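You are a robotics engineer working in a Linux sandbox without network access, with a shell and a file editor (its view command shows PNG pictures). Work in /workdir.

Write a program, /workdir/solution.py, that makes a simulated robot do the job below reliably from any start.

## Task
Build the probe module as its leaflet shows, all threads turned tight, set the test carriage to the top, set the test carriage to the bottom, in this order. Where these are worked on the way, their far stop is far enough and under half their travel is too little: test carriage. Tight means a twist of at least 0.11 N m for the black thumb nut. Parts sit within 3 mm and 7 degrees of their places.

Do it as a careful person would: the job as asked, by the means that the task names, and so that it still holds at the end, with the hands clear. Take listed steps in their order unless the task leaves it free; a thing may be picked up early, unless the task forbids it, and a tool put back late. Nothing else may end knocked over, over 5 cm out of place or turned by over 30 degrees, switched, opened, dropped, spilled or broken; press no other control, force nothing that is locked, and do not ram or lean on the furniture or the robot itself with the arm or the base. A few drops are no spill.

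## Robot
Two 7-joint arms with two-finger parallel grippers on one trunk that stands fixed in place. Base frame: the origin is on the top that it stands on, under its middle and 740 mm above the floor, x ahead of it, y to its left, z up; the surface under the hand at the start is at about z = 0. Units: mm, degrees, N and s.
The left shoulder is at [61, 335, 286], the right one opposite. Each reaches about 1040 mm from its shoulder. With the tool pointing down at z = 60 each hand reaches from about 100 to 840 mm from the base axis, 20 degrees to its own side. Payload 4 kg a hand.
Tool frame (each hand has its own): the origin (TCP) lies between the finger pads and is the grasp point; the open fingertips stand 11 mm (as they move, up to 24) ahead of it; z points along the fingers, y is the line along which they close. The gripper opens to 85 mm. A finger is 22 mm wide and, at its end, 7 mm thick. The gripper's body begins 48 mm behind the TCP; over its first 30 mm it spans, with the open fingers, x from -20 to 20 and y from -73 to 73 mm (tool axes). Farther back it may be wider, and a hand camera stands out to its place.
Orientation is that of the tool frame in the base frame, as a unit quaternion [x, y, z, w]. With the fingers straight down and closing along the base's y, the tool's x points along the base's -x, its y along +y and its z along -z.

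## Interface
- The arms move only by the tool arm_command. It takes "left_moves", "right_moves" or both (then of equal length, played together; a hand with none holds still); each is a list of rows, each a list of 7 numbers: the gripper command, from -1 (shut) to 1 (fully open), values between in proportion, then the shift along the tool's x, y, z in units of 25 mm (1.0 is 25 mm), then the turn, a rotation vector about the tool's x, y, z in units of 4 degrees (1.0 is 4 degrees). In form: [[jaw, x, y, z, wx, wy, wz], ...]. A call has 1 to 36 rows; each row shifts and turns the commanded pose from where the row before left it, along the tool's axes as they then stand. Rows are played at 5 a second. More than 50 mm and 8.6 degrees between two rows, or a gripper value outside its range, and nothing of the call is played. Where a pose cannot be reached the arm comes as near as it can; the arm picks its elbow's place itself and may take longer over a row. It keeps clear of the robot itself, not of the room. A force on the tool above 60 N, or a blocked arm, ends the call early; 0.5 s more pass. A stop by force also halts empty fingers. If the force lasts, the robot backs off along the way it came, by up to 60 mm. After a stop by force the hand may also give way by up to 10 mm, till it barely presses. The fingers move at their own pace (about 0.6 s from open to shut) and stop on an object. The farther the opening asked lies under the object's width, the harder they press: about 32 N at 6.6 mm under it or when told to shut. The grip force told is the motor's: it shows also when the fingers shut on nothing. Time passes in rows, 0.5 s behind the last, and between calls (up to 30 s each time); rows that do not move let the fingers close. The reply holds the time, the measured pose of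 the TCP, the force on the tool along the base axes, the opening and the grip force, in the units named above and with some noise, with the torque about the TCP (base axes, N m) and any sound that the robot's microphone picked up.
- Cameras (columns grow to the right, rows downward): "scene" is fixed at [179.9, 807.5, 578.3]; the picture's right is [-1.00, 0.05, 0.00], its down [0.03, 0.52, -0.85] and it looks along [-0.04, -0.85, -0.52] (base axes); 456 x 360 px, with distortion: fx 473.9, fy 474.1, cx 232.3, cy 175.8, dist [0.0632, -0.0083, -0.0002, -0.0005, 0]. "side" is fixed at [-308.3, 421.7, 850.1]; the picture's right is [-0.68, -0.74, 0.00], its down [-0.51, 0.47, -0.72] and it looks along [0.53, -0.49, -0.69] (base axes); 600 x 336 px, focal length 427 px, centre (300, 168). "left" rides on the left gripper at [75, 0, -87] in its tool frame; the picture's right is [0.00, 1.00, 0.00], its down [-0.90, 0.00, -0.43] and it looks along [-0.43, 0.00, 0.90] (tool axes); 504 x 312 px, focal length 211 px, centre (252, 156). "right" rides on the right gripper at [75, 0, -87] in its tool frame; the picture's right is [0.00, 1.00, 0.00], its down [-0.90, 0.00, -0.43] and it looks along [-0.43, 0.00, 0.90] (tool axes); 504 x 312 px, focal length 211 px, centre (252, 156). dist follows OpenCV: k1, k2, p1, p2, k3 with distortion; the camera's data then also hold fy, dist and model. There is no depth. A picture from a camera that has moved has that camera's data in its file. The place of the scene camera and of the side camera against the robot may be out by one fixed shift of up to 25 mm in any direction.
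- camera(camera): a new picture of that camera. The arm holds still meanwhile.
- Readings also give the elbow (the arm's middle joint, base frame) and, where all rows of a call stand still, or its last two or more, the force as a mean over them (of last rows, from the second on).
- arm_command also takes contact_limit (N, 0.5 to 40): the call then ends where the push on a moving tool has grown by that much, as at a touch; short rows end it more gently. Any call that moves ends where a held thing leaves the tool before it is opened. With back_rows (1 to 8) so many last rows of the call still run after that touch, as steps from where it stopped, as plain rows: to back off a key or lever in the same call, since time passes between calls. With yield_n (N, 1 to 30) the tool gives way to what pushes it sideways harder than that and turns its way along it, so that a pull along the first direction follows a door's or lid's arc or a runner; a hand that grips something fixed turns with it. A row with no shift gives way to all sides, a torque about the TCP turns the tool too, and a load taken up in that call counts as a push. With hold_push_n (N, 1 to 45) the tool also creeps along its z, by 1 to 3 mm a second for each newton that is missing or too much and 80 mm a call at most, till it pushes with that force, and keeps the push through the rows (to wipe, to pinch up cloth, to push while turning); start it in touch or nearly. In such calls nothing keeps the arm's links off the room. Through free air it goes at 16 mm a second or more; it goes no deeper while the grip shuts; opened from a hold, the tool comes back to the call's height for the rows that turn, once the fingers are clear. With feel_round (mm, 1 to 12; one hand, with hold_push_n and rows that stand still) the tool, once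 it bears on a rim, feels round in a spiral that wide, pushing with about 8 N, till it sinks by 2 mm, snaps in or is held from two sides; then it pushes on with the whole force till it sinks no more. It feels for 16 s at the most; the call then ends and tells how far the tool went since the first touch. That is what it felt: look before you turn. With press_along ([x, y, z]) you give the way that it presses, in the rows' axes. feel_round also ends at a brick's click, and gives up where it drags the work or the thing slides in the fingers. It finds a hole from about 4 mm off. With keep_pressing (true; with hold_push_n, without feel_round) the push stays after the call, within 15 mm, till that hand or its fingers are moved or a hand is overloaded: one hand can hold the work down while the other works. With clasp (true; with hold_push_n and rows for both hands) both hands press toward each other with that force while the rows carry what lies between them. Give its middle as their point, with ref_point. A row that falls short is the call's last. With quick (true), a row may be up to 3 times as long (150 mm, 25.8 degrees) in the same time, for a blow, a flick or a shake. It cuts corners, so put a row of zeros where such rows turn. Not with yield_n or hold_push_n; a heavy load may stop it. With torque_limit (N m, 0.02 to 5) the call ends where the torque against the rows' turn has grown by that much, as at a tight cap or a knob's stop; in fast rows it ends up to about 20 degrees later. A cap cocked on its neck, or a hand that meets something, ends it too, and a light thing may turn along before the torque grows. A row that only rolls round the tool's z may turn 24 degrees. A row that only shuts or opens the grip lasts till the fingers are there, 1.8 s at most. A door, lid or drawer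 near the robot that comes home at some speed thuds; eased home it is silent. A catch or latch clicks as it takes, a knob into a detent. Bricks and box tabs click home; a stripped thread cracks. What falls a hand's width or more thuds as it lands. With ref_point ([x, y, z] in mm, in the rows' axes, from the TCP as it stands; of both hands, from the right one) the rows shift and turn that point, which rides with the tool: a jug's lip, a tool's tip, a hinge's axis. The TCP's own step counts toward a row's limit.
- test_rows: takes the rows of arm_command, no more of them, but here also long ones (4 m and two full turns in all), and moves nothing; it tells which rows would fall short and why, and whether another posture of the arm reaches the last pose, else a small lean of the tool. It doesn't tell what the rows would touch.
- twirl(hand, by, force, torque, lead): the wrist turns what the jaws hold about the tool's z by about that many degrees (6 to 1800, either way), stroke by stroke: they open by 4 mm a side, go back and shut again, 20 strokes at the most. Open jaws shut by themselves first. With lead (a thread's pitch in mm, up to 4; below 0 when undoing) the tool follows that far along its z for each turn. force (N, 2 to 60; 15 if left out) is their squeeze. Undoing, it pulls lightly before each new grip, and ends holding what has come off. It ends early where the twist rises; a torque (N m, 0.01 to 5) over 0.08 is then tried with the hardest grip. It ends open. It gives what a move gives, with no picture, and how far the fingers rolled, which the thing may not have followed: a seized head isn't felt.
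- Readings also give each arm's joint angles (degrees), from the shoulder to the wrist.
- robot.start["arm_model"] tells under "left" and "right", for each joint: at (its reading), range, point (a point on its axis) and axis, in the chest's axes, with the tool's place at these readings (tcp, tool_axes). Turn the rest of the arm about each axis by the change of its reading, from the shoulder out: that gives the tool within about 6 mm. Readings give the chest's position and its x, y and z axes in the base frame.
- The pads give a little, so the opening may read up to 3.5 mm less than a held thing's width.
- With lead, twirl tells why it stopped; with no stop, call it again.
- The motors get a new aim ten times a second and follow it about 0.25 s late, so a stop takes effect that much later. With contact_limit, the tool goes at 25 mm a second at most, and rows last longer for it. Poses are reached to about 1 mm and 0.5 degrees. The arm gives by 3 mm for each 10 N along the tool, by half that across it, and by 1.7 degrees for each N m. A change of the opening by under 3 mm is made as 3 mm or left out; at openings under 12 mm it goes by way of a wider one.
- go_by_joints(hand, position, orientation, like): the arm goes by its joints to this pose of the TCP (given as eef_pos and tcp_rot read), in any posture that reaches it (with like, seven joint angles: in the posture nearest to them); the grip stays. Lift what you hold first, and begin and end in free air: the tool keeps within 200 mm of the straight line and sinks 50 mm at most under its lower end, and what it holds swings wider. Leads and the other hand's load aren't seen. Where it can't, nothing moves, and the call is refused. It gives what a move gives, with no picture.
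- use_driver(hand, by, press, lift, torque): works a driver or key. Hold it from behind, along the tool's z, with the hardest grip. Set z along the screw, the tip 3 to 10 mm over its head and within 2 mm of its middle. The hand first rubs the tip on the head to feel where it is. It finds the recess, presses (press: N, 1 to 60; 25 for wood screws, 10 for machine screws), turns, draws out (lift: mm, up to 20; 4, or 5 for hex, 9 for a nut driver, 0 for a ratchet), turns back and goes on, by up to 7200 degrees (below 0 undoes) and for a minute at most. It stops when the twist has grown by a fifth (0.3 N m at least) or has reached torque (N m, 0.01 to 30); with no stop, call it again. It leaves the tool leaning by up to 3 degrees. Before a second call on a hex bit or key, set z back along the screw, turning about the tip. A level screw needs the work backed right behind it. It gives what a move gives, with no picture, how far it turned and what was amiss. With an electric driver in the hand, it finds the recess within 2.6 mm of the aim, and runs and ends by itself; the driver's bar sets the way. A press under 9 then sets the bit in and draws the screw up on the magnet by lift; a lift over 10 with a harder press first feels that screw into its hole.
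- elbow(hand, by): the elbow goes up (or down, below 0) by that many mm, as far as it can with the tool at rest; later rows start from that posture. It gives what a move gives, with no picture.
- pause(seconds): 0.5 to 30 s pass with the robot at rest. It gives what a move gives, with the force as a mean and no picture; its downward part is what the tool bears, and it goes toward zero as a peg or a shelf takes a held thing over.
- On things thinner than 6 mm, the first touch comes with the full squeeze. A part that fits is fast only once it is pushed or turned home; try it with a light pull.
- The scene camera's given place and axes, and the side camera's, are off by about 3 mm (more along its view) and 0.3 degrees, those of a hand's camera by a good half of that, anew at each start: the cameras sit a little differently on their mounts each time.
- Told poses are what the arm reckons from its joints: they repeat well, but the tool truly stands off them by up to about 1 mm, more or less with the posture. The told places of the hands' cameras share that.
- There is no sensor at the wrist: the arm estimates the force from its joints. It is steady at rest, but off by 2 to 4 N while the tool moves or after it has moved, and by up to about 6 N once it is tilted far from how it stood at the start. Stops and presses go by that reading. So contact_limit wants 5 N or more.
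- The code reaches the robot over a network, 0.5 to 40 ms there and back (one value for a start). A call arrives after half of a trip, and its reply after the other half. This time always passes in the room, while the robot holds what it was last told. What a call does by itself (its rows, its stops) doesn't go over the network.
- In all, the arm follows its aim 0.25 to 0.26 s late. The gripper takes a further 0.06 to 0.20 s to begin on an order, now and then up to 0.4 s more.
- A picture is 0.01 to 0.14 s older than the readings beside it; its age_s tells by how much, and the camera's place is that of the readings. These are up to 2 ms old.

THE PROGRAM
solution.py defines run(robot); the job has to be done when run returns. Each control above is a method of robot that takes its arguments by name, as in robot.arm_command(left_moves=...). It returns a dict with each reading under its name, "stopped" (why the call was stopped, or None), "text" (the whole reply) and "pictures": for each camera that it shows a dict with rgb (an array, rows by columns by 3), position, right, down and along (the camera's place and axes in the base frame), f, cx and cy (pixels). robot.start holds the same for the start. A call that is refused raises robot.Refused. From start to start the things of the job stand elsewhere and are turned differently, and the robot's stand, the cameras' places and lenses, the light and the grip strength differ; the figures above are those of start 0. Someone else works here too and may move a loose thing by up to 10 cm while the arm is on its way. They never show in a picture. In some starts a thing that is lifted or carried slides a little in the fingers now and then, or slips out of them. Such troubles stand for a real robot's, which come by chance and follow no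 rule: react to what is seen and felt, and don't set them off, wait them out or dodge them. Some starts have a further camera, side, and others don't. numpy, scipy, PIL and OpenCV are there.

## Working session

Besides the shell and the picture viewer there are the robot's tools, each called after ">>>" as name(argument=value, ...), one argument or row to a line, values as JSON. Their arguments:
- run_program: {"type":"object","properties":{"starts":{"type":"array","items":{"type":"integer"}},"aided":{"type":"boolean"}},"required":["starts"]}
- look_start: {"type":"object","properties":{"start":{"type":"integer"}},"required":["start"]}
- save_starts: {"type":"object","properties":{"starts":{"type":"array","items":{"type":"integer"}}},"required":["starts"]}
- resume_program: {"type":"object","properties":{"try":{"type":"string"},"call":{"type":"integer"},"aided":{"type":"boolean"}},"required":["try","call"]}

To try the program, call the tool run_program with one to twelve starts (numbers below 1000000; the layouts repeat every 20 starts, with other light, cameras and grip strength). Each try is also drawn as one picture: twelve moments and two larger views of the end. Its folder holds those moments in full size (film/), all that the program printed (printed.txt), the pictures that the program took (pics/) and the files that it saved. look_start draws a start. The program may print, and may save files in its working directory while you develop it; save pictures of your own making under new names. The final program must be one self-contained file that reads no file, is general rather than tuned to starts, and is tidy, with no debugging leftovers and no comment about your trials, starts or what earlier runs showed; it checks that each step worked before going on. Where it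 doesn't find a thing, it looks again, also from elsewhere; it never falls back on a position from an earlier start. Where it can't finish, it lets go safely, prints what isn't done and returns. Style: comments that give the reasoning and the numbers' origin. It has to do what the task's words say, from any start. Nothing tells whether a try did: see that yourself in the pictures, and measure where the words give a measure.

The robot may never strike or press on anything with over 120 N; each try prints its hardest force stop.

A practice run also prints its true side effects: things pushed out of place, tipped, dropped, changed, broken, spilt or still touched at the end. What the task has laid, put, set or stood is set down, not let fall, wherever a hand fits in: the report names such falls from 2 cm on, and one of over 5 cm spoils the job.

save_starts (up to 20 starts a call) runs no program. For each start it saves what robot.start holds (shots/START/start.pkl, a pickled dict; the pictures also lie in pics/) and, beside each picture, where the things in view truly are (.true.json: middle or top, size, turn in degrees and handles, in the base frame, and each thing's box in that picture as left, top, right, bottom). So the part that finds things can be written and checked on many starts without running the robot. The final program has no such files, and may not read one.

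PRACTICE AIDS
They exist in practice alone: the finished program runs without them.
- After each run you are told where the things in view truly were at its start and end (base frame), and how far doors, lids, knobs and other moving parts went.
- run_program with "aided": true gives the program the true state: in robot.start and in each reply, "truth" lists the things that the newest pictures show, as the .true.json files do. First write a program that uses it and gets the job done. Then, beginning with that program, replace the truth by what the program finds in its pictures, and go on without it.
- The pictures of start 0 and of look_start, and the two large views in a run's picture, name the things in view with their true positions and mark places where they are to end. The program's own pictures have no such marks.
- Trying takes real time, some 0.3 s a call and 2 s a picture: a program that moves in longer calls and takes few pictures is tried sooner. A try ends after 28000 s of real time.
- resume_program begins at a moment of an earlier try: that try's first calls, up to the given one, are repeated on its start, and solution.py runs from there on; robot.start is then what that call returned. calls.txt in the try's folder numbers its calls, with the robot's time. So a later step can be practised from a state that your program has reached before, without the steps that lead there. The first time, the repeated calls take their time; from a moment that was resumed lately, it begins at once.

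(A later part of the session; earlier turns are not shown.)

```bash
cd /workdir; ls; ls dev tmp; wc -l dev/*.py
```

```text
dev
dev_bak_1330
pics
runs
shots
solution.py
start0
tmp
dev:
arm.py
base0.py
build.py
chain.py
dbg.py
e1.py
e10.py
e11.py
e12.py
e13.py
e14.py
e15.py
e2.py
e3.py
e4.py
e5.py
e6.py
e7.py
e8.py
e9.py
ed.py
find.py
ft.py
geom.py
head.py
job.py
kin.py
models.py
see.py
shape.py

tmp:
a.png
b.png
c.png
cal.py
cases
cases.py
cases2.py
crop.py
ds.py
fake.py
fall_035_start24_0.pkl
fall_035_start24_1.pkl
fall_035_start24_3.pkl
fall_035_start26_4.pkl
fall_035_start26_5.pkl
fall_035_start26_6.pkl
fall_035_start26_7.pkl
fall_035_start27_10.pkl
fall_035_start27_8.pkl
fall_035_start28_12.pkl
fall_035_start28_13.pkl
fall_035_start28_14.pkl
fall_035_start28_15.pkl
falls.py
feat0.pkl
feat1.pkl
geo.py
job_024.py
lg.sh
lib.py
log.txt
o0.txt
o1
o1.txt
o2
o2.txt
old
plans.py
props0.pkl
props1.pkl
r1.pkl
r2.pkl
rect.py
sight0.pkl
sight1.pkl
sight10.pkl
sight11.pkl
sight12.pkl
sight13.pkl
sight14.pkl
sight15.pkl
sight16.pkl
sight17.pkl
sight18.pkl
sight19.pkl
sight2.pkl
sight3.pkl
sight4.pkl
sight5.pkl
sight6.pkl
sight7.pkl
sight8.pkl
sight9.pkl
sm.sh
st.py
stand.pkl
stand2.pkl
state_0.pkl
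t1.py
t10.py
t11.py
t12.py
t13.py
t14.py
t15.py
t16.py
t17.py
t18.py
t19.py
t2.py
t20.py
t21.py
t22.py
t23.py
t24.py
t25.py
t26.py
t3.py
t30.py
t31.py
t32.py
t33.py
t34.py
t35.py
t36.py
t37.py
t38.py
t39.py
t4.py
t40.py
t41.py
t42.py
t43.py
t44.py
t45.py
t46.py
t5.py
t50.py
t51.py
t52.py
t53.py
t54.py
t55.py
t6.py
t60.py
t61.py
t62.py
t63.py
t64.py
t65.py
t66.py
t67.py
t68.py
t69.py
t7.py
t70.py
t71.py
t72.py
t73.py
t74.py
t8.py
t80.py
t81.py
t82.py
t83.py
t9.py
t90.py
t91.py
t92.py
t93.py
t94.py
t95.py
t96.py
tube0.pkl
tube1.pkl
up.py
   337 dev/arm.py
    45 dev/base0.py
     6 dev/build.py
    65 dev/chain.py
    47 dev/dbg.py
    13 dev/e1.py
    35 dev/e10.py
    36 dev/e11.py
    19 dev/e12.py
    30 dev/e13.py
    16 dev/e14.py
    25 dev/e15.py
    43 dev/e2.py
    29 dev/e3.py
    34 dev/e4.py
    10 dev/e5.py
   101 dev/e6.py
    13 dev/e7.py
    11 dev/e8.py
    15 dev/e9.py
     2 dev/ed.py
   454 dev/find.py
    67 dev/ft.py
   253 dev/geom.py
    13 dev/head.py
   875 dev/job.py
    91 dev/kin.py
   166 dev/models.py
   216 dev/see.py
   136 dev/shape.py
  3203 total
```

```bash
cd /workdir; cat dev/job.py | sed -n 1,520p
```

```text
# ----------------------------------------------------------------------------- ways to take hold

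HOVER = STUD_TOP + 14    # the height of a part's underside while it is lined up over the plate


def grasps(part, tipped, lows, pitches, asides):
    """Tool poses that pinch a part so that it can be put down resting `tipped`, each with a cost.

    The fingertips are then at one of the heights `lows`; `asides` shift them across the part.
    """
    kind, body = part.kind, part.shape.solids[0]
    rest, floor = resting(kind, tipped), part.foot
    axis = part.pose @ (body.centre + np.arange(0.25 - body.half[2], body.half[2], 0.5)[:, None] * UP)
    # The turns about the part's axis that leave it the same; for a round one, from that at which the fingers close level.
    turns = np.arange(0, 360.0, min(kind.period, 180) or 15) + (0 if kind.period else bearing(part.pose.R[2]))
    # One that lies may also be taken by its ends, if there is no room beside it; a spring would give.
    yaws = [0, 180, 90, 270] if part.lying and tipped % 180 and kind is not SPRING else [0, 180]
    for spin, yaw in lattice(turns, yaws) if tipped else lattice([0], turns):
        frame = part.pose.turned(spin) @ rest.inverse    # rides with the part, and is level once it rests so
        by_ends = bool(tipped and yaw % 180)
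        centre = rest @ (part.shape.middle if by_ends else body.centre)
        t = fingertip(width(kind, Pose(R=turn(X, 90.0 * by_ends))))
        corners = np.array([[11, 0, t], [-11, 0, t]])
        for pitch in pitches:
            R = pointing(yaw, float(pitch))
            lean, slope = angle(frame.R @ R[:, 2], -UP), abs(UP @ frame.R @ R[:, 1])
            if lean > 66 or slope > (0.7 if part.views else 0.15):
                continue
            for low in lows:
                for aside in asides:
                    p = centre - (t - 10) * R[:, 2] + aside * turn(UP, yaw) @ X
                    p[2] = low - (corners @ R.T)[:, 2].min()
                    tool = frame @ Pose(p, R)
                    tool = tool.shifted(max(0, floor + 1.8 - (tool @ corners)[:, 2].min()) * UP)
                    x, _, z = (tool.inverse @ axis).T
                    held = 0.5 * ((np.abs(x) < 9.5) & (z < t - 1)).sum()    # mm of its length that lie between the pads
                    if held > 4 or kind is BOARD and part.lying:
                        yield tool, lean / 5 + 10 * slope + abs(aside) / 2 + max(0, 7 - held) + abs(low - lows[0]) / 4 + 8 * by_ends


def back(pose, by):
    return pose @ Pose([0, 0, -by])


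def way_out(part, tool):
    """The tool poses that take a part away: straight up from the module, else off its ground and back along the fingers."""
    if part.aloft:
        return [tool.shifted(max(HOVER - part.foot, 20) * share * UP) for share in (0.5, 1)]
    rise = (17 if part.in_holder else 2) * UP
    return [back(tool, by).shifted(rise) for by in (0, 50, 120)]


# ----------------------------------------------------------------------------- the job

AWKWARD = 30.0    # a grasp that costs more than this is very flat or very tight
RAISED = 65.0    # the carriage is lifted by this much to get at what lies under it: less than half its travel


class Job:
    def __init__(self, robot):
        if DBG.job: self.__dict__ = DBG.job; return  #dbg
        robot = Spy(robot)  #dbg
        self.link = Link(robot)
        DBG.link = self.link  #dbg
        self.arms = [Arm(self.link, name) for name in ("left", "right")]
        self.bench = Bench([Thing(MAST, Pose())] + [Thing(ARM_FOOT, Pose(arm.chain.shoulder)) for arm in self.arms])
        self.holder_shift = np.zeros(3)    # how far the holder has been slid from its place
        self.tries = []    # the tool poses that have been looked or grasped from in this step
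        self.fallen = []    # the parts that have fallen and not been looked for since
        self.checked = []    # those that have been seen to sit in their places

    # ---- getting about

    def other(self, arm):
        return self.arms[arm is self.arms[0]]

    def back_off(self, arm, things):
        """Gets a hand clear: up or back along its fingers, and once it is above the studs, to wherever there is room."""
        stations, lift = [arm.pose], self.bench.raised if self.bench.stand else 0
        while len(stations) < 8 and hand_gaps(arm.hand, stations[-1:], things, arm.load, LOOSE_TOP)[0] < SPARE:
            here, ways = stations[-1], [UP]
            if hand_gaps(arm.hand, [here], [], arm.load, STUD_TOP + lift)[0] > 5:
                ways += [unit(way) for way in lattice([-1, 0, 1], [-1, 0, 1], [0, 1]) if way[:2].any()]
            if not arm.part or here.p[2] < PLATE + lift:
                ways.append(-here.z)
            ways = [here.way_to(here.shifted(25 * way), 5, 8) for way in ways]
            stations.append(max(ways, key=lambda way: np.minimum(clearance(arm.hand, way, things), SPARE).sum())[-1])
        note('  back off',[p.p.round() for p in stations])  #dbg
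        arm.slide(*stations, pace=(15, 8))

    def travel(self, arm, posture, things):
        """Takes an arm to a posture. Its way by the joints is not exactly known, so that has to begin in the clear."""
        if hand_gaps(arm.hand, [arm.pose], things, arm.load, LOOSE_TOP)[0] < ROOM:
            self.back_off(arm, things)
        travel(arm, posture, things + self.other(arm).as_things())

    def park(self, arm, things):
        if np.abs(arm.joints - PARKED)[:6].max() > 2:
            self.travel(arm, PARKED, things)
        arm.busy = False

    def begin(self, plan, things=None):
        """Takes an arm to the first pose of a plan, with the other one out of its way."""
        arm, things = plan.arm, things or self.bench.things()
        self.park(self.other(arm), things)
        arm.busy = True
        if not arm.part and arm.asked > plan.opening + 20:
            arm.set_opening(plan.opening)
        arm.balked.append(plan.posture)
        self.travel(arm, plan.posture, things)
        if not arm.part:
            arm.asked = plan.opening
        arm.slide(plan.route[0])
        arm.balked.pop()

    @staticmethod
    def is_at(plan):
        return plan.arm.busy and np.abs(plan.posture - plan.arm.joints).max() < 12

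    def tried(self, tool):
        """How often a pose within 45 mm and 21 degrees of this one has been tried in this step."""
        return sum(np.linalg.norm(tool.p - other.p) < 45 and np.trace(tool.R.T @ other.R) > 2.87 for other in self.tries)

    # ---- looking

    def survey(self):
        """Looks the whole bench over from above the height of anything on it."""
        # Nothing is known yet, so the hands stay high and the elbows within 110 mm outside the shoulders.
        unknown = [box(100, 900, -600, 700, 0, 290), box(-400, 900, -600, self.arms[1].chain.shoulder[1] - 110, 0, 1200),
                   box(600, 900, -600, 700, 0, 1200)]
        things = self.bench.fixed + [Thing(Shape([solid], 400), Pose()) for solid in unknown]
        views = [arm.look() for arm in self.arms]
        for arm in self.arms:
            if arm.pose.p[2] < 345:
                arm.slide(arm.pose.shifted((345 - arm.pose.p[2]) * UP))
        for shift in (0, 80):
            for arm in self.arms:
                for x, y, yaw in ((220, 250, -90), (420, 250, -90), (420, 20, -90), (220, 20, -90), (300, 130, 0)):
                    pose = Pose([x + shift, arm.side * (y + shift), 335], pointing(arm.side * yaw))
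                    if plan := cheapest([Option(0, [pose], 85)], [arm], things):
                        self.begin(plan, things)
                        views.append(arm.look())
            if self.bench.find_stand(views):
                return self.bench.update(views, REACHED)
        raise Trouble("the test stand was not found")

    def view_of(self, spot, things, earlier=()):
        """A view of a spot and the ground about it, or None; from elsewhere each time, and well apart from `earlier` views."""
        ground = lattice([-20, 0, 20], [-20, 0, 20], [0]) + [*spot[:2], spot[2] if spot[2] > PLATE else 8]
        ground = ground[np.min([thing.distance(ground) for thing in self.bench.steady], 0) > 3]
        options = []
        for yaw, pitch, distance in lattice(np.arange(0, 360, 30), [0, 20, 40], [210, 240, 280]) if len(ground) else ():
            # The spot is to show 12 degrees above the picture's middle, clear of the fingers.
            R, line = pointing(yaw, pitch), pointing(yaw, pitch + 13)[:, 2]
            camera = ground.mean(0) - distance * line
            hidden = 1 - in_sight(camera, ground, self.bench.steady).mean()
            alike = sum(max(0, 45 - angle(line, spot - view.camera.p)) for view in earlier)
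            tool = Pose(camera - R @ self.arms[0].nominal.p, R)
            options.append(Option(25 * hidden + pitch / 20 + distance / 50 + alike / 3 + 6 * self.tried(tool), [tool], 60))
        plan = cheapest(options, self.arms, things)
        if not plan:
            return None
        note('INSPECT',np.round(spot),plan.arm.name,round(plan.route[0].yaw),round(180-plan.route[0].tilt),round(plan.cost,1))  #dbg
        self.tries += plan.route
        self.begin(plan, things)
        return plan.arm.look()

    def inspect(self, spot, sought=None):
        if view := self.view_of(spot, self.bench.things()):
            self.bench.update([view], square(spot, 170), sought)

    def look_under(self, fallen):
        """Looks for a part that has fallen, from four sides: it may have come to rest on anything, at any angle."""
        bench, views = self.bench, []
        bench.sightings = [part for part in bench.sightings if part is not fallen]
        spot = np.array([*fallen.middle[:2], support(fallen.middle, bench.steady, fallen.middle[2] + 10) + 10])
        # Till it is found, it may stand up anywhere about that spot.
        shroud = Thing(Shape([rod(70, 0, spot[2] + 90)], 15), Pose(spot * [1, 1, 0]))
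        for _ in range(4):
            if view := self.view_of(spot, bench.things() + [shroud], views):
                views.append(view)
        if len(views) > 1:
            bench.find_fallen(fallen.kind, views, spot)
        # The spring and the board are held so lightly that it may have knocked them out.
        if bench.carriage.distance(spot) < 70 and bench.wanted(COVER):
            self.checked = [part for part in self.checked if part.kind not in (SPRING, BOARD)]

    def look_again(self, part):
        if part.traced:
            self.look_under(part)
        else:
            self.inspect(part.middle, part.kind)

    def locate(self, kind):
        """A likely sighting of a kind. Hints are followed up by turns with a search under the plate and from the hand outward."""
        bench = self.bench
        for again in (False, True):
            hand = max(self.arms, key=lambda arm: arm.busy).pose.p * [1, 1, 0]
            spots = sorted(lattice(np.arange(110, 600, 200), np.arange(-330, 400, 170), [0]), key=lambda spot: np.linalg.norm(spot - hand))
            spots = [*bench.stand @ np.array([[-35.0, 0, 0], [45, 0, 0]]), *spots]
            followed, searched = [], 0
            while searched < len(spots):
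                hints = sorted((part for part in bench.sightings if part.kind is kind), key=lambda part: -part.score)
                if bench.best(kind) and bench.best(kind).score > LIKELY:
                    return bench.best(kind)
                hints = [part.middle for part in hints if sum(np.linalg.norm(part.middle - spot) < 25 for spot in followed) < 2]
                if hints and len(followed) <= searched:
                    followed.append(hints[0])
                    self.inspect(hints[0], kind)
                else:
                    self.inspect(spots[searched], kind)
                    searched += 1
            if not again and bench.raised < 10:
                self.move_carriage(RAISED)
        raise Lost(f"the {kind.name} was not found")

    # ---- taking a part

    def place_options(self, kind, grip, x):
        """Ways to bring a part that is held like this home: a pose beside the plate, one above the seat, and the seat.

        Views from the first two give the plate's depth.
        """
        for yaw, side in lattice(np.arange(0, 360, kind.period or 15), [-1, 1]):
            home = self.bench.carriage.pose @ Pose([x, 0, kind.seat], turn(UP, yaw)) @ grip.inverse
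            above = home.shifted((HOVER - kind.seat) * UP)
            beside = above.shifted(side * (48 + width(kind) / 2) * self.bench.stand.R[:, 1])
            yield Option(abs(wrap(home.yaw - self.bench.stand.yaw, 180)) / 30, [beside, above, home], round(width(kind)) + 7)

    def plan_place(self, arm, kind, grip, x, things):
        return cheapest(self.place_options(kind, grip, x), [arm], things)

    def plan_aside(self, arm, kind, grip, tipped, things, near, count):
        """A way to stand a part that is held like this on a free spot of the bench, one of so many about a point."""
        if kind is BOARD and not tipped:
            homes = [holder.pose @ grip.inverse for holder in things if holder.shape is HOLDER.shape]
            return cheapest([Option(0, [down.shifted(90 * UP), down], 46) for down in homes], [arm], things)
        spots = self.bench.stand @ lattice(np.arange(-160, 41, 40), np.arange(-200, 181, 40), [0])
        spots = spots[spots[:, 0] > 140]
        room = np.min([thing.distance(spots + z * UP) for thing in things for z in (10, 45)], 0) - kind.shape.radius
        merit = np.linalg.norm(spots - near * [1, 1, 0], axis=1) / 100 + np.maximum(70 - room, 0) / 8
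        opening, options = min(round(width(kind, grip)) + 14, 85), []
        # A part that sits deeper in the fingers than planned is let go a millimetre or two above the bench.
        spin = bearing(grip.R[2])    # about the part's axis, so that the hand is on its upper side if it is laid down
        held = resting(kind, tipped) @ grip.turned(spin - wrap(spin, min(kind.period, 180) or 1)).inverse
        held = held.shifted(np.clip(1.5 - hand_gaps(gripper(opening), [held], [])[0], 0, 4) * UP)
        for i in [i for i in np.argsort(merit) if room[i] > 25][:count]:
            # The hand that rights a lying part comes from its top, so that should point away from the stand.
            outward = np.sign((self.bench.stand.inverse @ spots[i])[1]) * self.bench.stand.R[:, 1]
            for yaw in np.arange(0, 360.0, 30):
                down = Pose(spots[i], turn(UP, yaw)) @ held
                cost = merit[i] + 5 * bool(tipped) * (1 - (down @ grip).z @ outward)
                options.append(Option(cost, [down.shifted(90 * UP), down], opening))
        return cheapest(options, [arm], things)

    def plan_pick(self, part, x):
        """How to take a part for its seat at x, and how it is to rest if it must be put down first (else None).

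        With no x, it is only to be put elsewhere.
        """
        kind, things = part.kind, self.bench.things(part)

        def attempt(tipped, ways, onward):
            options = [Option(cost + extra + 10 * self.tried(tool), [back(tool, 120), back(tool, 50), tool],
                              min(round(width(kind, tool.inverse @ part.pose)) + room, 85))
                       for tool, cost in ways for room, extra in ((14, 0), (7, 3))]
            known = {}

            def further(arm, plan):
                grip = plan.route[-1].inverse @ part.pose
                skin = part.pose @ part.shape.skin
                shown = max(in_sight(tool @ arm.mount.p, skin, things).mean() for tool in plan.route[:2])
                if part.aloft:
                    clear = clearance(gripper(plan.opening), along(plan.route[-1:] + way_out(part, plan.route[-1])), things).min() > 0
                else:
                    room = clearance(part.shape, [tool @ grip for tool in along(way_out(part, plan.route[-1]))], things)
                    clear = shown > 0.6 and room.min() > min(room[0], 2) - 1
                if not clear:
                    return np.inf
                # Grips that differ by a turn of the part that leaves it the same are put down in the same way.
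                key = (arm, kind is BOARD and grip.R[1, 1] > 0, *np.round(grip.p), *np.round(grip.z, 1))
                if key not in known:
                    known[key] = onward(arm, grip)
                return 6 * (1 - shown) + known[key].cost / 2 if known[key] else np.inf

            return cheapest(options, self.arms, things, further)

        if x is not None and self.bench.raised < 10:
            pitches = range(-45, 46, 15) if kind.period > 90 else range(-30, 31, 15)
            ways = grasps(part, 0, (kind.low, kind.low + 2.5, kind.low + 8), pitches, (0, -4, 4))
            if plan := attempt(0, ways, lambda arm, grip: self.plan_place(arm, kind, grip, x, things)):
                return plan, None
        if part.in_holder:
            return None, None
        # A hand can right a part by a quarter turn at most. One that is upside down, or lies the wrong way, is laid down first.
        for tipped in (0, *kind.rests[:(part.pose.tilt > 20) + (part.pose.tilt > 120)]):
            lows = sorted({max(1.8, kind.low + by) for by in (8, 0, -8, -16)}, key=lambda low: abs(low - kind.low))
            lows = [1.8, 5, 8][:2 + part.aloft] if tipped else lows
            ways = grasps(part, tipped, lows, (0, 15, 30, 35, 45, -15, -30, -45, -55, -60, -65), (0, -6, 6))
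            if plan := attempt(tipped, ways, lambda arm, grip: self.plan_aside(arm, kind, grip, tipped, things, part.middle, 8)):
                return plan, tipped
        return None, None

    def fetch(self, kind, x):
        """Takes a part of this kind so that it can be brought home; gives that arm, or None if it is found to be there."""
        bench, seen, stuck = self.bench, [], 0
        for _ in range(16):
            if bench.seated_at(kind, x):
                return None
            part = self.locate(kind)
            if bench.raised > 10 and not bench.by_carriage(part):
                self.move_carriage(0)
            plan, tipped = self.plan_pick(part, x)
            note('PLAN',kind.name,part.middle.round(1),round(part.pose.tilt),round(part.pose.yaw),round(part.score,2),*((plan.arm.name,'yaw',round(plan.route[-1].yaw),'lean',round(180-plan.route[-1].tilt),'open',plan.opening,'cost',round(plan.cost,1),'tipped',tipped,plan.posture.round()) if plan else ['none']),true(kind.name,part.middle))  #dbg
            if not plan and stuck > 7:
                break
            if not plan or plan.cost > AWKWARD and stuck < 2:
                # It may only have been seen badly, so it is looked at again before room is made.
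                stuck += 1
                if stuck % 2 == 0:
                    self.make_room(part, stuck // 2)
                self.look_again(part)
                seen = []
            elif not (seen and self.is_at(plan)):
                self.begin(plan)
                seen = [plan.arm.look()]
                bench.update(seen, square(part.middle, 120), kind)
            else:
                taken, seen = self.pick(part, plan, seen), []
                if taken and tipped is None:
                    return plan.arm
                if taken:
                    self.set_aside(plan.arm, tipped)
                    if bench.raised > 10:
                        self.move_carriage(0)
        raise Trouble(f"the {kind.name} could not be taken")

    def make_room(self, part, attempt):
        """Gets out of a hand's way what may hinder it at a part: by turns the carriage, and the nearest loose thing."""
        bench = self.bench
        with suppress(Blocked):
            if part.in_holder and attempt % 2:
                self.clear_holder(part)
            elif bench.by_carriage(part) and attempt % 2:
                self.move_carriage(RAISED if bench.raised < 10 else 0)
            else:
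                self.clear_about(part.middle, part)

    def clear_about(self, spot, *but):
        """Puts the loose thing that stands nearest to a spot elsewhere, unless it is somebody else's."""
        near = [part for part in self.bench.loose if part.kind is not STRANGER and part not in but
                and 3 < part.distance(spot) < 60 and not part.in_holder]
        for part in sorted(near, key=lambda part: part.distance(spot)):
            note('CLEAR',part.kind.name,part.middle.round())  #dbg
            if part.kind is HOLDER:
                shifts = 30 * turn(UP, np.arange(0, 360.0, 30)) @ X
                return self.slide_holder(sorted(shifts, key=lambda shift: -part.distance(spot - shift))[:4])
            if self.move_aside(part):
                break
        return None

    def move_aside(self, part):
        """Has a go at putting a part elsewhere; tells whether there was a way to."""
        plan, tipped = self.plan_pick(part, None)
        if plan:
            self.begin(plan)
            if self.pick(part, plan, [plan.arm.look()]):
                self.set_aside(plan.arm, tipped)
        return bool(plan)

    def take_hold(self, part, plan, views):
        """Shuts the fingers on a part after a second look from nearer; tells whether it is between them."""
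        arm, bench, kind = plan.arm, self.bench, part.kind
        far, near, tool = plan.route[:3]
        others, grip = bench.things(part), tool.inverse @ part.pose
        self.tries.append(tool)
        arm.asked = plan.opening
        arm.slide(far, near)
        views = views + [arm.look()]
        there = bench.confirm(part, views)
        tool = part.pose @ grip.inverse
        if there and np.trace(tool.R.T @ near.R) < 0:
            # It lies the other way round than was thought.
            arm.slide(far)
            return False
        if not there or hand_gaps(arm.hand, [tool], others)[0] < -0.5:
            arm.slide(far)
            self.look_again(part)
            return False
        arm.slide(back(tool, 45))
        if arm.feel_to((tool, 5)) and np.linalg.norm(arm.pose.p - tool.p) > 2.5:
            raise Trouble(f"the fingers met something on their way to the {kind.name}")
        if kind is BOARD and part.foot < 1 and part.lying:
            # Its edges are only 2 mm over the bench, so the fingertips go right down.
            arm.press(6)
        # Shutting centres the part between the fingers.
        grip.p[[0, 2]] = (arm.pose.inverse @ part.pose).p[[0, 2]]
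        arm.set_opening(0)
        note('  shut',arm.opening,arm.reading('gripper_force'),(arm.pose.p-tool.p).round(1),arm.force)  #dbg
        bench.sightings = [other for other in bench.sightings if not other.overlaps(part)]
        if not -4 < arm.opening - width(kind, grip) < 2.5:
            arm.set_opening(min(max(plan.opening, arm.opening + 8), 85))
            arm.slide(near, far, pace=(15, 8))
            self.look_again(part)
            return False
        arm.grip = grip
        self.tries.pop()
        return True

    def pick(self, part, plan, views):
        """Takes a part and lifts it clear; tells whether it is in the hand."""
        if not self.take_hold(part, plan, views):
            return False
        arm, grip, others = plan.arm, plan.arm.grip, self.bench.things(part)
        arm.part, tool = part, arm.aim
        # The part still stands on the bench, so its height is known, and one view tells where it is across the pads.
        view = arm.look()
        self.see_load(arm,View({'rgb':view.rgb,'f':view.f,'cx':view.centre[0]+.5,'cy':view.centre[1]+.5},view.camera,view.own),view.tool)  #dbg
        seen = refine(Thing(part.shape, view.tool @ grip), [view], others, [2, 0.2, 0.01, 0.01, 0.01, 0.01], view.tool.R, 2.4)
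        arm.grip = view.tool.inverse @ seen
        note('  grip',(arm.grip.p-grip.p).round(1))  #dbg
        *near, far = way_out(part, tool)
        if not part.aloft:
            arm.slide(*near, pace=(8, 8))
        elif arm.feel_to((near[0], 4), limit=12):
            # It is jammed; a pull would only lift the carriage.
            self.let_go(arm, plan.opening)
            raise Dropped(part)
        arm.slide(far)
        self.see_load(arm)  #dbg
        return True

    def slide_holder(self, shifts):
        """Slides the holder along the bench by one of these shifts; the earlier ones are preferred."""
        bench, holder = self.bench, self.locate(HOLDER)
        load = [part for part in bench.loose if part.kind is BOARD and holder.distance(part.middle) < 12]
        things = bench.things(holder, *load)
        options = []
        for rank, shift in enumerate(shifts):
            room = clearance(holder.shape, along([holder.pose, holder.pose.shifted(shift)]), things)
            if room.min() > min(room[0], 4) - 0.5:
                for tool, cost in grasps(holder, 0, [HOLDER.low], range(-45, 46, 15), [0]):
                    route = [back(tool, 120), back(tool, 50), tool, tool.shifted(shift), back(tool.shifted(shift), 60)]
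                    options.append(Option(cost + 3 * np.sqrt(rank), route, 50))
        plan = cheapest(options, self.arms, things)
        if not plan:
            raise Blocked("the holder cannot be moved")
        arm, shift = plan.arm, plan.route[3].p - plan.route[2].p
        note('HOLDER',holder.pose.p.round(),shift,arm.name,round(plan.cost,1))  #dbg
        self.begin(plan)
        if self.take_hold(holder, plan, [arm.look()]):
            before = arm.pose.p
            arm.feel_to((arm.aim.shifted(shift + 0.5 * UP), 4), limit=10)
            shift = (arm.pose.p - before) * [1, 1, 0]
            for part in (holder, *load):
                part.pose = part.pose.shifted(shift)
            bench.sightings.append(holder)
            self.holder_shift = self.holder_shift + shift
            arm.ease()
            arm.set_opening(plan.opening)
            arm.slide(back(arm.aim, 60), pace=(15, 8))

    def clear_holder(self, board):
        """Slides the holder to where a hand has room to take the board straight from above."""
        things = [thing for thing in self.bench.things(board) if thing.shape is not HOLDER.shape]
        tools = [tool for tool, _ in grasps(board, 0, [BOARD.low], [0], [0])]
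        shifts = lattice(np.arange(-120, 121, 10), np.arange(-120, 121, 10), [0])
        room = np.max([clearance(gripper(50), [tool.shifted(shift + z * UP) for shift in shifts for z in (0, 40, 80)], things)
                       .reshape(-1, 3).min(1) for tool in tools], 0)
        self.slide_holder(sorted(shifts[(room > 10) & shifts.any(1)], key=np.linalg.norm)[:40])

    def see_load(self, arm, v=None, t=None):
        """A view past the load."""
        view = v or arm.look()
        if v: view.tool = t  #dbg
        load = Thing(arm.part.shape, view.tool @ arm.grip)
        out = []  #dbg
        for sp in ([3,.3,.01,.01,.01,.01],[3,.3,3,.01,4,.01]):  #dbg
            p = refine(load,[view],[],sp,view.tool.R); d = view.tool.inverse @ p  #dbg
            out += [(d.p-arm.grip.p).round(1),Rotation.from_matrix(d.R@arm.grip.R.T).as_rotvec(degrees=True)[1].round(1),match(Thing(load.shape,p),[view])[0].round(2)]  #dbg
        note('  in hand',match(load,[view])[0].round(2),*out,'w',arm.opening,'true',[((np.array(t[0])-load.middle)@view.tool.R,t[1]) for t in true(arm.part.kind.name,load.middle)])  #dbg
        keep('hand',dict(call=DBG.calls,kind=arm.part.kind.name,grip=(arm.grip.p,arm.grip.R),tool=(view.tool.p,view.tool.R),camera=(view.camera.p,view.camera.R),opening=arm.opening,true=true(arm.part.kind.name,load.middle)))  #dbg
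        view.own.append(load)
        return view

    # ---- putting a part down

    def let_go(self, arm, opening):
        part, arm.part = arm.part, None
        part.pose = arm.pose @ arm.grip
        arm.ease()
        arm.set_opening(opening)
        return part

    def set_aside(self, arm, tipped=0):
        """Stands the load on a free spot of the bench, which is looked at first; if need be far off, or on another side."""
        kind = arm.part.kind
        for looked in range(4):
            plans = (self.plan_aside(arm, kind, arm.grip, rest, self.bench.things(), arm.part.middle, count)
                     for rest in dict.fromkeys((tipped, 0, *kind.rests)) for count in (8, 60))
            if not (plan := next(filter(None, plans), None)):
                break
            above, down = plan.route
            note('ASIDE',down.p.round(),round(down.yaw),round(180-down.tilt),plan.posture.round())  #dbg
            if looked and self.is_at(plan):
                arm.slide(above, down.shifted(15 * UP), pace=(20, 8))
                arm.feel_to((down.shifted(3 * UP), 4), (down.shifted(-6 * UP), 1), limit=5)
                note('  down',(arm.pose.p-down.p).round(1),arm.force)  #dbg
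                self.let_go(arm, plan.opening)
                rest = down @ arm.grip
                self.bench.sightings.append(Part(kind, rest.shifted(-Thing(kind.shape, rest).foot * UP), SURE, traced=True))
                return arm.slide(down.shifted(30 * UP), above, pace=(15, 8))
            self.begin(plan)
            self.bench.update([self.see_load(arm)], square((down @ arm.grip).p, 120))
        raise Trouble(f"there is no free spot for the {kind.name}")

    def sight_stand(self, views):
        """Fits the carriage to views from this posture; they share the arm's small errors, which so drop out."""
```

```bash
cd /workdir; cat dev/job.py | sed -n 520,880p
```

```text
        """Fits the carriage to views from this posture; they share the arm's small errors, which so drop out."""
        bench = self.bench
        before = bench.carriage.pose  #dbg
        bench.move_carriage(refine(bench.carriage, views, bench.things(bench.carriage), [1.1, 1.1, 0.7, 0.01, 0.01, 0.2], search=1.6))
        note('  stand',(bench.carriage.pose.p-before.p).round(1),bench.carriage.pose.p.round(1),round(bench.carriage.pose.yaw,2),match(bench.carriage,views,bench.things(bench.carriage))[0].round(2))  #dbg

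    def insert(self, arm, home):
        """Lowers the load toward its seat, feeling for the way in where it catches; tells whether it got there."""
        kind = arm.part.kind
        mouth = kind.mouth - kind.seat

        def excess():
            return arm.pose.p[2] - home.p[2]

        def up(by):
            return Pose([*arm.aim.p[:2], home.p[2] + by], home.R)

        arm.feel_to((up(mouth + 3), 5), (up(mouth - 3), 1.5), (up(2), 4), (up(-2), 1.2))
        note('  insert',(arm.pose.p-home.p).round(1),arm.force)  #dbg
        slack = 5 if kind is WHEEL else 2.2
        if excess() > slack:
            # A chamfer often takes it in by itself.
            arm.press(7, rows=10)
            note('  nudge',(arm.pose.p-home.p).round(1),arm.force)  #dbg
        for _ in range(2):
            if excess() > slack:
                arm.press(9, rows=3, feel_round=2 if kind is BOARD else 4)
                note('  feel',(arm.pose.p-home.p).round(1),arm.force)  #dbg
                arm.ease()
        # The pads hold a little over 20 N by friction.
        arm.press(min(kind.push, 15))
        note('  press',(arm.pose.p-home.p).round(1),arm.force)  #dbg
        # It may have slid down in the fingers; 3 mm past the mouth it stays in when let go, and is then checked by eye.
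        # The board also goes all the way down beside its slot, 4.9 mm off.
        return excess() < min(mouth - 3, 8) and np.linalg.norm((arm.pose.p - home.p)[:2]) < (2.5 if kind is BOARD else 6)

    def place(self, arm, x):
        """Brings the load to its seat; if it will not go in, it is set aside."""
        bench, kind = self.bench, arm.part.kind
        for _ in range(3):
            plan = self.plan_place(arm, kind, arm.grip, x, bench.things())
            if not plan:
                break
            note('PLACE',kind.name,'yaw',round(plan.route[2].yaw),'cost',round(plan.cost,1),plan.posture.round())  #dbg
            self.begin(plan)
            views = [self.see_load(arm)]
            arm.slide(plan.route[1])
            views.append(self.see_load(arm))
            before = bench.carriage.pose
            self.sight_stand(views)
            _, above, home = [bench.carriage.pose @ before.inverse @ pose for pose in plan.route]
            arm.slide(above)
            if not self.insert(arm, home):
                arm.ease()
                arm.slide(Pose([*arm.pose.p[:2], above.p[2]], above.R), pace=(10, 8))
                continue
            bench.seat(self.let_go(arm, plan.opening), x)
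            return arm.slide(Pose([*arm.pose.p[:2], above.p[2]], arm.aim.R), pace=(15, 8))
        self.set_aside(arm)
        raise Trouble(f"the {kind.name} would not go into its place")

    def press_home(self, part, excess):
        """Pushes a part the last of its way with the shut fingertips."""
        options = []
        for yaw in np.arange(0, 360.0, 15):
            touch = Pose(part.top + (fingertip(0) + 1) * UP, pointing(yaw))
            options.append(Option(0, [touch.shifted(max(HOVER - part.top[2], excess + 15) * UP), touch], 0))
        plan = cheapest(options, self.arms, self.bench.things(part))
        if not plan:
            raise Trouble(f"the fingers cannot get at the {part.kind.name}")
        arm, (above, touch) = plan.arm, plan.route
        self.begin(plan)
        arm.set_opening(0)
        arm.slide(touch.shifted((excess + 8) * UP), pace=(20, 8))
        arm.feel_to((touch.shifted(-3 * UP), 1.5))
        note('  touch',(arm.pose.p-touch.p).round(1),arm.force)  #dbg
        arm.press(max(part.kind.push, 20), rows=8)
        note('  pressed',(arm.pose.p-touch.p).round(1),arm.force)  #dbg
        arm.ease()
        arm.slide(above, pace=(15, 8))

    def excess(self, part):
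        """Looks at a part on the plate from the side: by how many mm does it stand too high? None if it is not there."""
        bench, options = self.bench, []
        spot, mount = part.middle, self.arms[0].nominal
        for side, yaw, pitch in lattice([-120, -105, -90, -75, -60, 60, 75, 90, 105, 120], np.arange(0, 360, 30), [0, 25]):
            # From 45 degrees above, a millimetre of height makes most of a pixel.
            eye, R = spot + 150 * (bench.stand.R @ turn(UP, side) @ X + UP), pointing(yaw, pitch)
            right, down, depth = (spot - eye) @ R @ mount.R
            if abs(right) < 0.9 * depth and -0.5 * depth < down < 0.15 * depth:
                best = 115 if part.kind is BOARD else 90    # from right beside it, the board would be seen edge-on
                tool = Pose(eye - R @ mount.p, R)
                options.append(Option(abs(abs(side) - best) / 10 + 6 * self.tried(tool), [tool], 36))
        plan = cheapest(options, self.arms, bench.things())
        if not plan:
            raise Trouble(f"there is no view of the {part.kind.name}")
        self.tries += plan.route
        self.begin(plan)
        view = plan.arm.look()
        others = bench.things(part)
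        # One view leaves the distance open, but that is the same for the part as for the plate.
        carriage = refine(bench.carriage, [view], bench.things(bench.carriage), [1.1, 1.1, 0.3, 0.01, 0.01, 0.1], search=1.6)
        seen = Thing(part.shape, carriage @ bench.carriage.pose.inverse @ part.pose)
        shifts = lattice([-0.7, 0, 0.7], [0], np.arange(-2.5, 24, 0.5))
        # Upright edges tell nothing of the height, so each edge counts by how far it moves when the part is raised.
        edges = view.outline(seen, others)
        weights = np.abs((unit(view.project(edges.points + UP) - edges.pixels) * edges.normals).sum(1))
        scores = view.agreement(edges, shifts) @ weights / max(weights.sum(), 15) if len(weights) else np.zeros(len(shifts))
        keep('check',dict(call=DBG.calls,kind=part.kind.name,pose=(seen.pose.p,seen.pose.R),camera=(view.camera.p,view.camera.R)))  #dbg
        # Rings along a part, such as the spring's coils, repeat; the seat is given the benefit of the doubt.
        best = (scores * np.where(shifts[:, 2] < 2, 1, 0.85)).argmax()
        seen.pose = seen.pose.shifted(shifts[best])
        score = scores[best] * (0.3 + 0.7 * paint_share(seen, [Cues(view, bench.steady)], others))
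        note('CHECK',part.kind.name,shifts[best],round(scores[best],2),round(score,2),'else',shifts[(scores*(shifts[:,2]>2.9)).argmax()],(scores*(shifts[:,2]>2.9)).max().round(2),(carriage.p-bench.carriage.pose.p).round(1),plan.arm.name,round(plan.route[0].yaw),part.middle.round(1),true(part.kind.name,part.middle))  #dbg
        return shifts[best, 2] if score > HINT else None

    def check(self, part):
        """Makes sure that a part that has been put in sits in its place; one that stands proud is pressed down first."""
        excess = self.excess(part)
        if excess is None or excess > 2:
            excess = self.excess(part)
        if excess is not None and excess > 2 and part.kind is not NUT:
            self.press_home(part, excess)
            excess = self.excess(part)
        if excess is None:
            self.bench.seated.remove(part)
            raise Dropped(part)
        if excess > 2:
            # A nut that stands proud is turned again; any other part is loose again.
            part.pose, part.score = part.pose.shifted(excess * UP), SURE
            if part.kind is not NUT:
                self.bench.seated.remove(part)
                self.bench.sightings.append(part)
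            raise Trouble(f"the {part.kind.name} does not sit in its place")
        self.checked.append(part)

    def tighten(self, nut, x):
        """Screws a nut down onto the cover, stroke by stroke, till it is tight."""
        bench, options = self.bench, []
        rise = (NUT.low + fingertip(width(NUT))) * UP
        to_go = nut.pose.p[2] - bench.raised - NUT_TIGHT
        for yaw, sweep in lattice(np.arange(0, 360, 15), [180, 120]):
            grip = Pose(nut.pose.p + rise, pointing(yaw))
            route = [grip.shifted(19 * UP - 1.5 * x * bench.stand.R[:, 0]), grip.shifted(19 * UP), grip]
            route += [grip.shifted(-to_go * UP).turned(a) for a in np.linspace(0, sweep, 5)[1:]]
            options.append(Option(1500 / sweep, route, 27))
        plan = cheapest(options, self.arms, bench.things(nut))
        if not plan:
            raise Trouble("there is no room to turn the thumb nut")
        arm, (_, above, grip, *_, end) = plan.arm, plan.route
        note('TIGHTEN',arm.name,round(grip.yaw),round(end.yaw),round(plan.cost,1),plan.posture.round())  #dbg
        self.begin(plan)
        views = [arm.look()]
        arm.slide(above)
        self.sight_stand(views + [arm.look()])
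        grip = Pose(nut.pose.p + rise, grip.R)
        if arm.feel_to((grip, 5)) and arm.pose.p[2] > grip.p[2] + 2.5:
            raise Trouble("the fingers met something on their way to the thumb nut")

        def rolled(pose):
            return wrap(grip.yaw - pose.yaw - 150) + 150

        def roll(pose, by):
            return [pose.turned(a) for a in np.linspace(0, by, int(abs(by) / 23.5) + 2)]

        def stroke(by, **limit):
            """Shuts, turns, opens and turns back; tells whether the turn was stopped, and how far it went."""
            arm.asked = 0
            # A first row that stands still lasts till the fingers are shut or open. The hand then bears down a little,
            # or it would lift the carriage by the nut.
            stopped = arm.play([arm.aim] + roll(arm.aim.shifted(-1.5 * UP), by), **limit)
            if arm.opening < width(NUT) - 5:
                raise Trouble("the thumb nut is not between the fingers")
            advance = max(rolled(arm.pose), 10) / 360 * THREAD_PITCH
            nut.pose = nut.pose.shifted(-np.clip(to_go, 0, advance) * UP)
            note('  stroke',round(to_go-advance,2),(arm.pose.p-nut.pose.p-rise).round(1),round(rolled(arm.pose)),arm.opening,arm.force,arm.reading('moment'))  #dbg
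            arm.asked = plan.opening
            arm.play(roll(arm.aim, -rolled(arm.aim)) + [Pose(nut.pose.p + rise, grip.R)], rest=0)
            if to_go < .5 and TRACE_NUT: arm.look(); note('    nut',true('nut',nut.middle))  #dbg
            return bool(stopped), advance

        # The wrist's torque reading wanders by 0.15 N m, so the nut is taken to be down once three strokes have been
        # stopped by a rise of 0.3 N m, or else once it has been given two turns more than it should need.
        stops = 0
        while stops < 3 and to_go > -2 * THREAD_PITCH:
            stopped, advance = stroke(rolled(end), **({"torque_limit": 0.3} if to_go < THREAD_PITCH / 2 else {}))
            stops, to_go = stops + stopped, to_go - advance
        # The last stroke goes on till the pads slip on the nut: that takes 0.14 N m with a grip of 22 N, 0.25 with 39 N.
        stroke(rolled(end))
        arm.slide(above, pace=(15, 8))

    @property
    def to_build(self):
        return [(kind, x) for kind, x in STEPS if not self.checked or self.bench.seated_at(kind, x) not in self.checked]

    def build_on(self):
        """The next step of the leaflet, from wherever it has got to. What has fallen onto the module goes first."""
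        bench = self.bench
        in_the_way = [part.kind for part in bench.loose if part.aloft]
        if COVER in in_the_way and self.to_build[0][0] is not COVER:
            if not self.move_aside(bench.best(COVER)):
                raise Trouble("the cover cannot be taken off the module")
            return
        kind, x = min(self.to_build, key=lambda step: step[0] not in in_the_way or step[0] is COVER)
        if arm := self.fetch(kind, x):
            self.place(arm, x)
        part = bench.seated_at(kind, x)
        if kind is NUT:
            self.tighten(part, x)
        elif kind.push > 15:
            self.press_home(part, 2)
        self.check(part)
        self.tries.clear()
        self.return_holder()

    def return_holder(self):
        """Slides the holder back as far as there is room, if it has been moved by much: within 50 mm it counts as in place."""
        for _ in range(3):
            off = np.linalg.norm(self.holder_shift)
            if off > 35:
                with suppress(Blocked):
                    self.slide_holder([self.holder_shift * (left / off - 1) for left in (0, 10, 20, 30)])

    # ---- the carriage

    def plan_carriage(self, heights):
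        """A way to take the carriage by its handle, and to go to these heights with it."""
        bench, options = self.bench, []
        bare = Thing(Shape(CARRIAGE.solids[:-1], 2.5), bench.carriage.pose)
        for yaw, lean, outward in lattice([90, -90], [10, 20, 30, 45], [0, 7, 14, 20]):
            # The fingers close across the handle, and lean away from the module.
            R = bench.stand.R @ pointing(yaw, lean * np.sign(yaw))
            tool = Pose(bench.carriage.pose @ (HANDLE - outward * Y) - (fingertip(15) - 9) * R[:, 2], R)
            ends = [tool.shifted((height - bench.raised) * UP) for height in (max(heights), heights[-1])]
            route = [back(tool, 110), back(tool, 50), tool, *ends, back(ends[-1], 110)]
            for opening in (32, 24):
                gap = clearance(gripper(opening), along(route[:3]), [bare] + bench.seated).min()
                if gap > 2:
                    options.append(Option(lean / 15 + outward / 4 + max(0, 10 - gap) + (opening < 30), route, opening))
        return cheapest(options, self.arms, bench.things(bench.carriage, *bench.seated))

    def move_carriage(self, *heights):
        """Takes the carriage by its handle to each of these heights in turn; it is eased against the stops at the ends."""
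        bench, handle = self.bench, self.bench.stand @ HANDLE
        for attempt in range(4):
            if plan := self.plan_carriage(heights):
                break
            # What is in the way may only have been seen badly.
            if attempt == 2:
                self.clear_about(handle)
            self.inspect(handle)
        else:
            raise Blocked("there is no way to the carriage's handle")
        arm, before = plan.arm, bench.carriage.pose
        note('CARRIAGE',heights,arm.name,round(plan.route[2].yaw),round(180-plan.route[2].tilt),(before.inverse@plan.route[2]).p.round(1),plan.opening,round(plan.cost,1),plan.posture.round())  #dbg
        self.begin(plan)
        views = [arm.look()]
        arm.slide(plan.route[1])
        self.sight_stand(views + [arm.look()])
        tool = bench.carriage.pose @ before.inverse @ plan.route[2]
        arm.slide(back(tool, 30))
        if arm.feel_to((tool, 5)) and np.linalg.norm(arm.pose.p - tool.p) > 3:
            raise Trouble("the fingers met something on their way to the handle")
        arm.set_opening(0)
        note('  shut',arm.opening,(arm.pose.p-tool.p).round(1),arm.force)  #dbg
        reached = []
        if 11 < arm.opening < 18:
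            below = arm.pose.p[2] - bench.raised
            for height in heights:
                way = np.sign(height - bench.raised)
                goal = Pose([*tool.p[:2], below + height], tool.R)
                legs = [(goal.shifted(-8 * way * UP), 5), (goal.shifted(4 * way * UP), 2)] if height in (0, TRAVEL) else [(goal, 5)]
                touched = arm.feel_to(*legs, limit=15)
                self.link.call("pause", seconds=1.0)
                bench.move_carriage(bench.carriage.pose.shifted((np.clip(arm.pose.p[2] - below, 0, TRAVEL) - bench.raised) * UP))
                note('  moved',round(bench.raised,1),touched,arm.force,arm.opening)  #dbg
                arm.look(); note('  truth',true('carriage'))  #dbg
                reached.append(abs(bench.raised - height) < 3)
            # The hand gives way after a touch, and takes the carriage with it.
            if heights[-1] == 0:
                arm.press(4)
            arm.ease()
        arm.set_opening(plan.opening)
        arm.slide(back(arm.aim, 50), pace=(15, 8))
        views = [arm.look()]
        arm.slide(back(arm.aim, 60))
        self.sight_stand(views + [arm.look()])
        note('  truth',true('carriage'))  #dbg
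        if not (reached and all(reached) and abs(bench.raised - heights[-1]) < 3):
            self.inspect(handle)
            raise Trouble("the carriage did not go where it should")

    # ---- the whole

    def recover(self):
        """After trouble: gets the hands clear and empty, and finds what has fallen."""
        for arm in self.arms:
            if arm.busy:
                if not arm.part and arm.asked == 0:
                    arm.set_opening(min(arm.opening + 10, 85))
                self.back_off(arm, self.bench.things() if self.bench.stand else [])
            if arm.part:
                self.set_aside(arm)
        while self.fallen:
            self.look_under(self.fallen[0])
            self.fallen.pop(0)

    def persist(self, step):
        """Tries a step till it goes without trouble, up to five times."""
        why = None
        for _ in range(5):
            try:
                if why:
                    self.recover()
                return step()
            except Lost:
                raise
            except Trouble as trouble:
                why = str(trouble)
                if isinstance(trouble, Dropped):
                    self.fallen.append(trouble.part)
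            note('TROUBLE',why); DBG.troubles+=1  #dbg
            if DBG.troubles>MAX_TROUBLES: raise Lost('practice: '+why)  #dbg
        raise Trouble(why)

    def finish(self):
        self.fallen.clear()
        self.recover()
        for arm in self.arms:
            if self.bench.stand:
                self.park(arm, self.bench.things())


def run(robot):
    restore(robot)  #dbg
    job = Job(robot)
    try:
        if job.bench.stand: job.survey = lambda: None  #dbg
        job.persist(job.survey)
        # A step is done over if a falling part may have undone it.
        for _ in range(2 * len(STEPS)):
            if job.to_build:
                save(job)  #dbg
                job.persist(job.build_on)
        if job.to_build:
            raise Trouble("parts kept coming out again")
        save(job)  #dbg
        job.persist(lambda: job.move_carriage(TRAVEL, 0))
    except Trouble as trouble:
        left = [f"the {kind.name}" for kind, _ in job.to_build] + ["the carriage's run to the top and the bottom"]
        print(f"Stopped, because {trouble}. Not done: {', '.join(left)}.")
    try:
        job.persist(job.finish)
    except Trouble as trouble:
        print(f"The hands are not clear, because {trouble}.")
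    note('END',len(job.to_build))  #dbg
```

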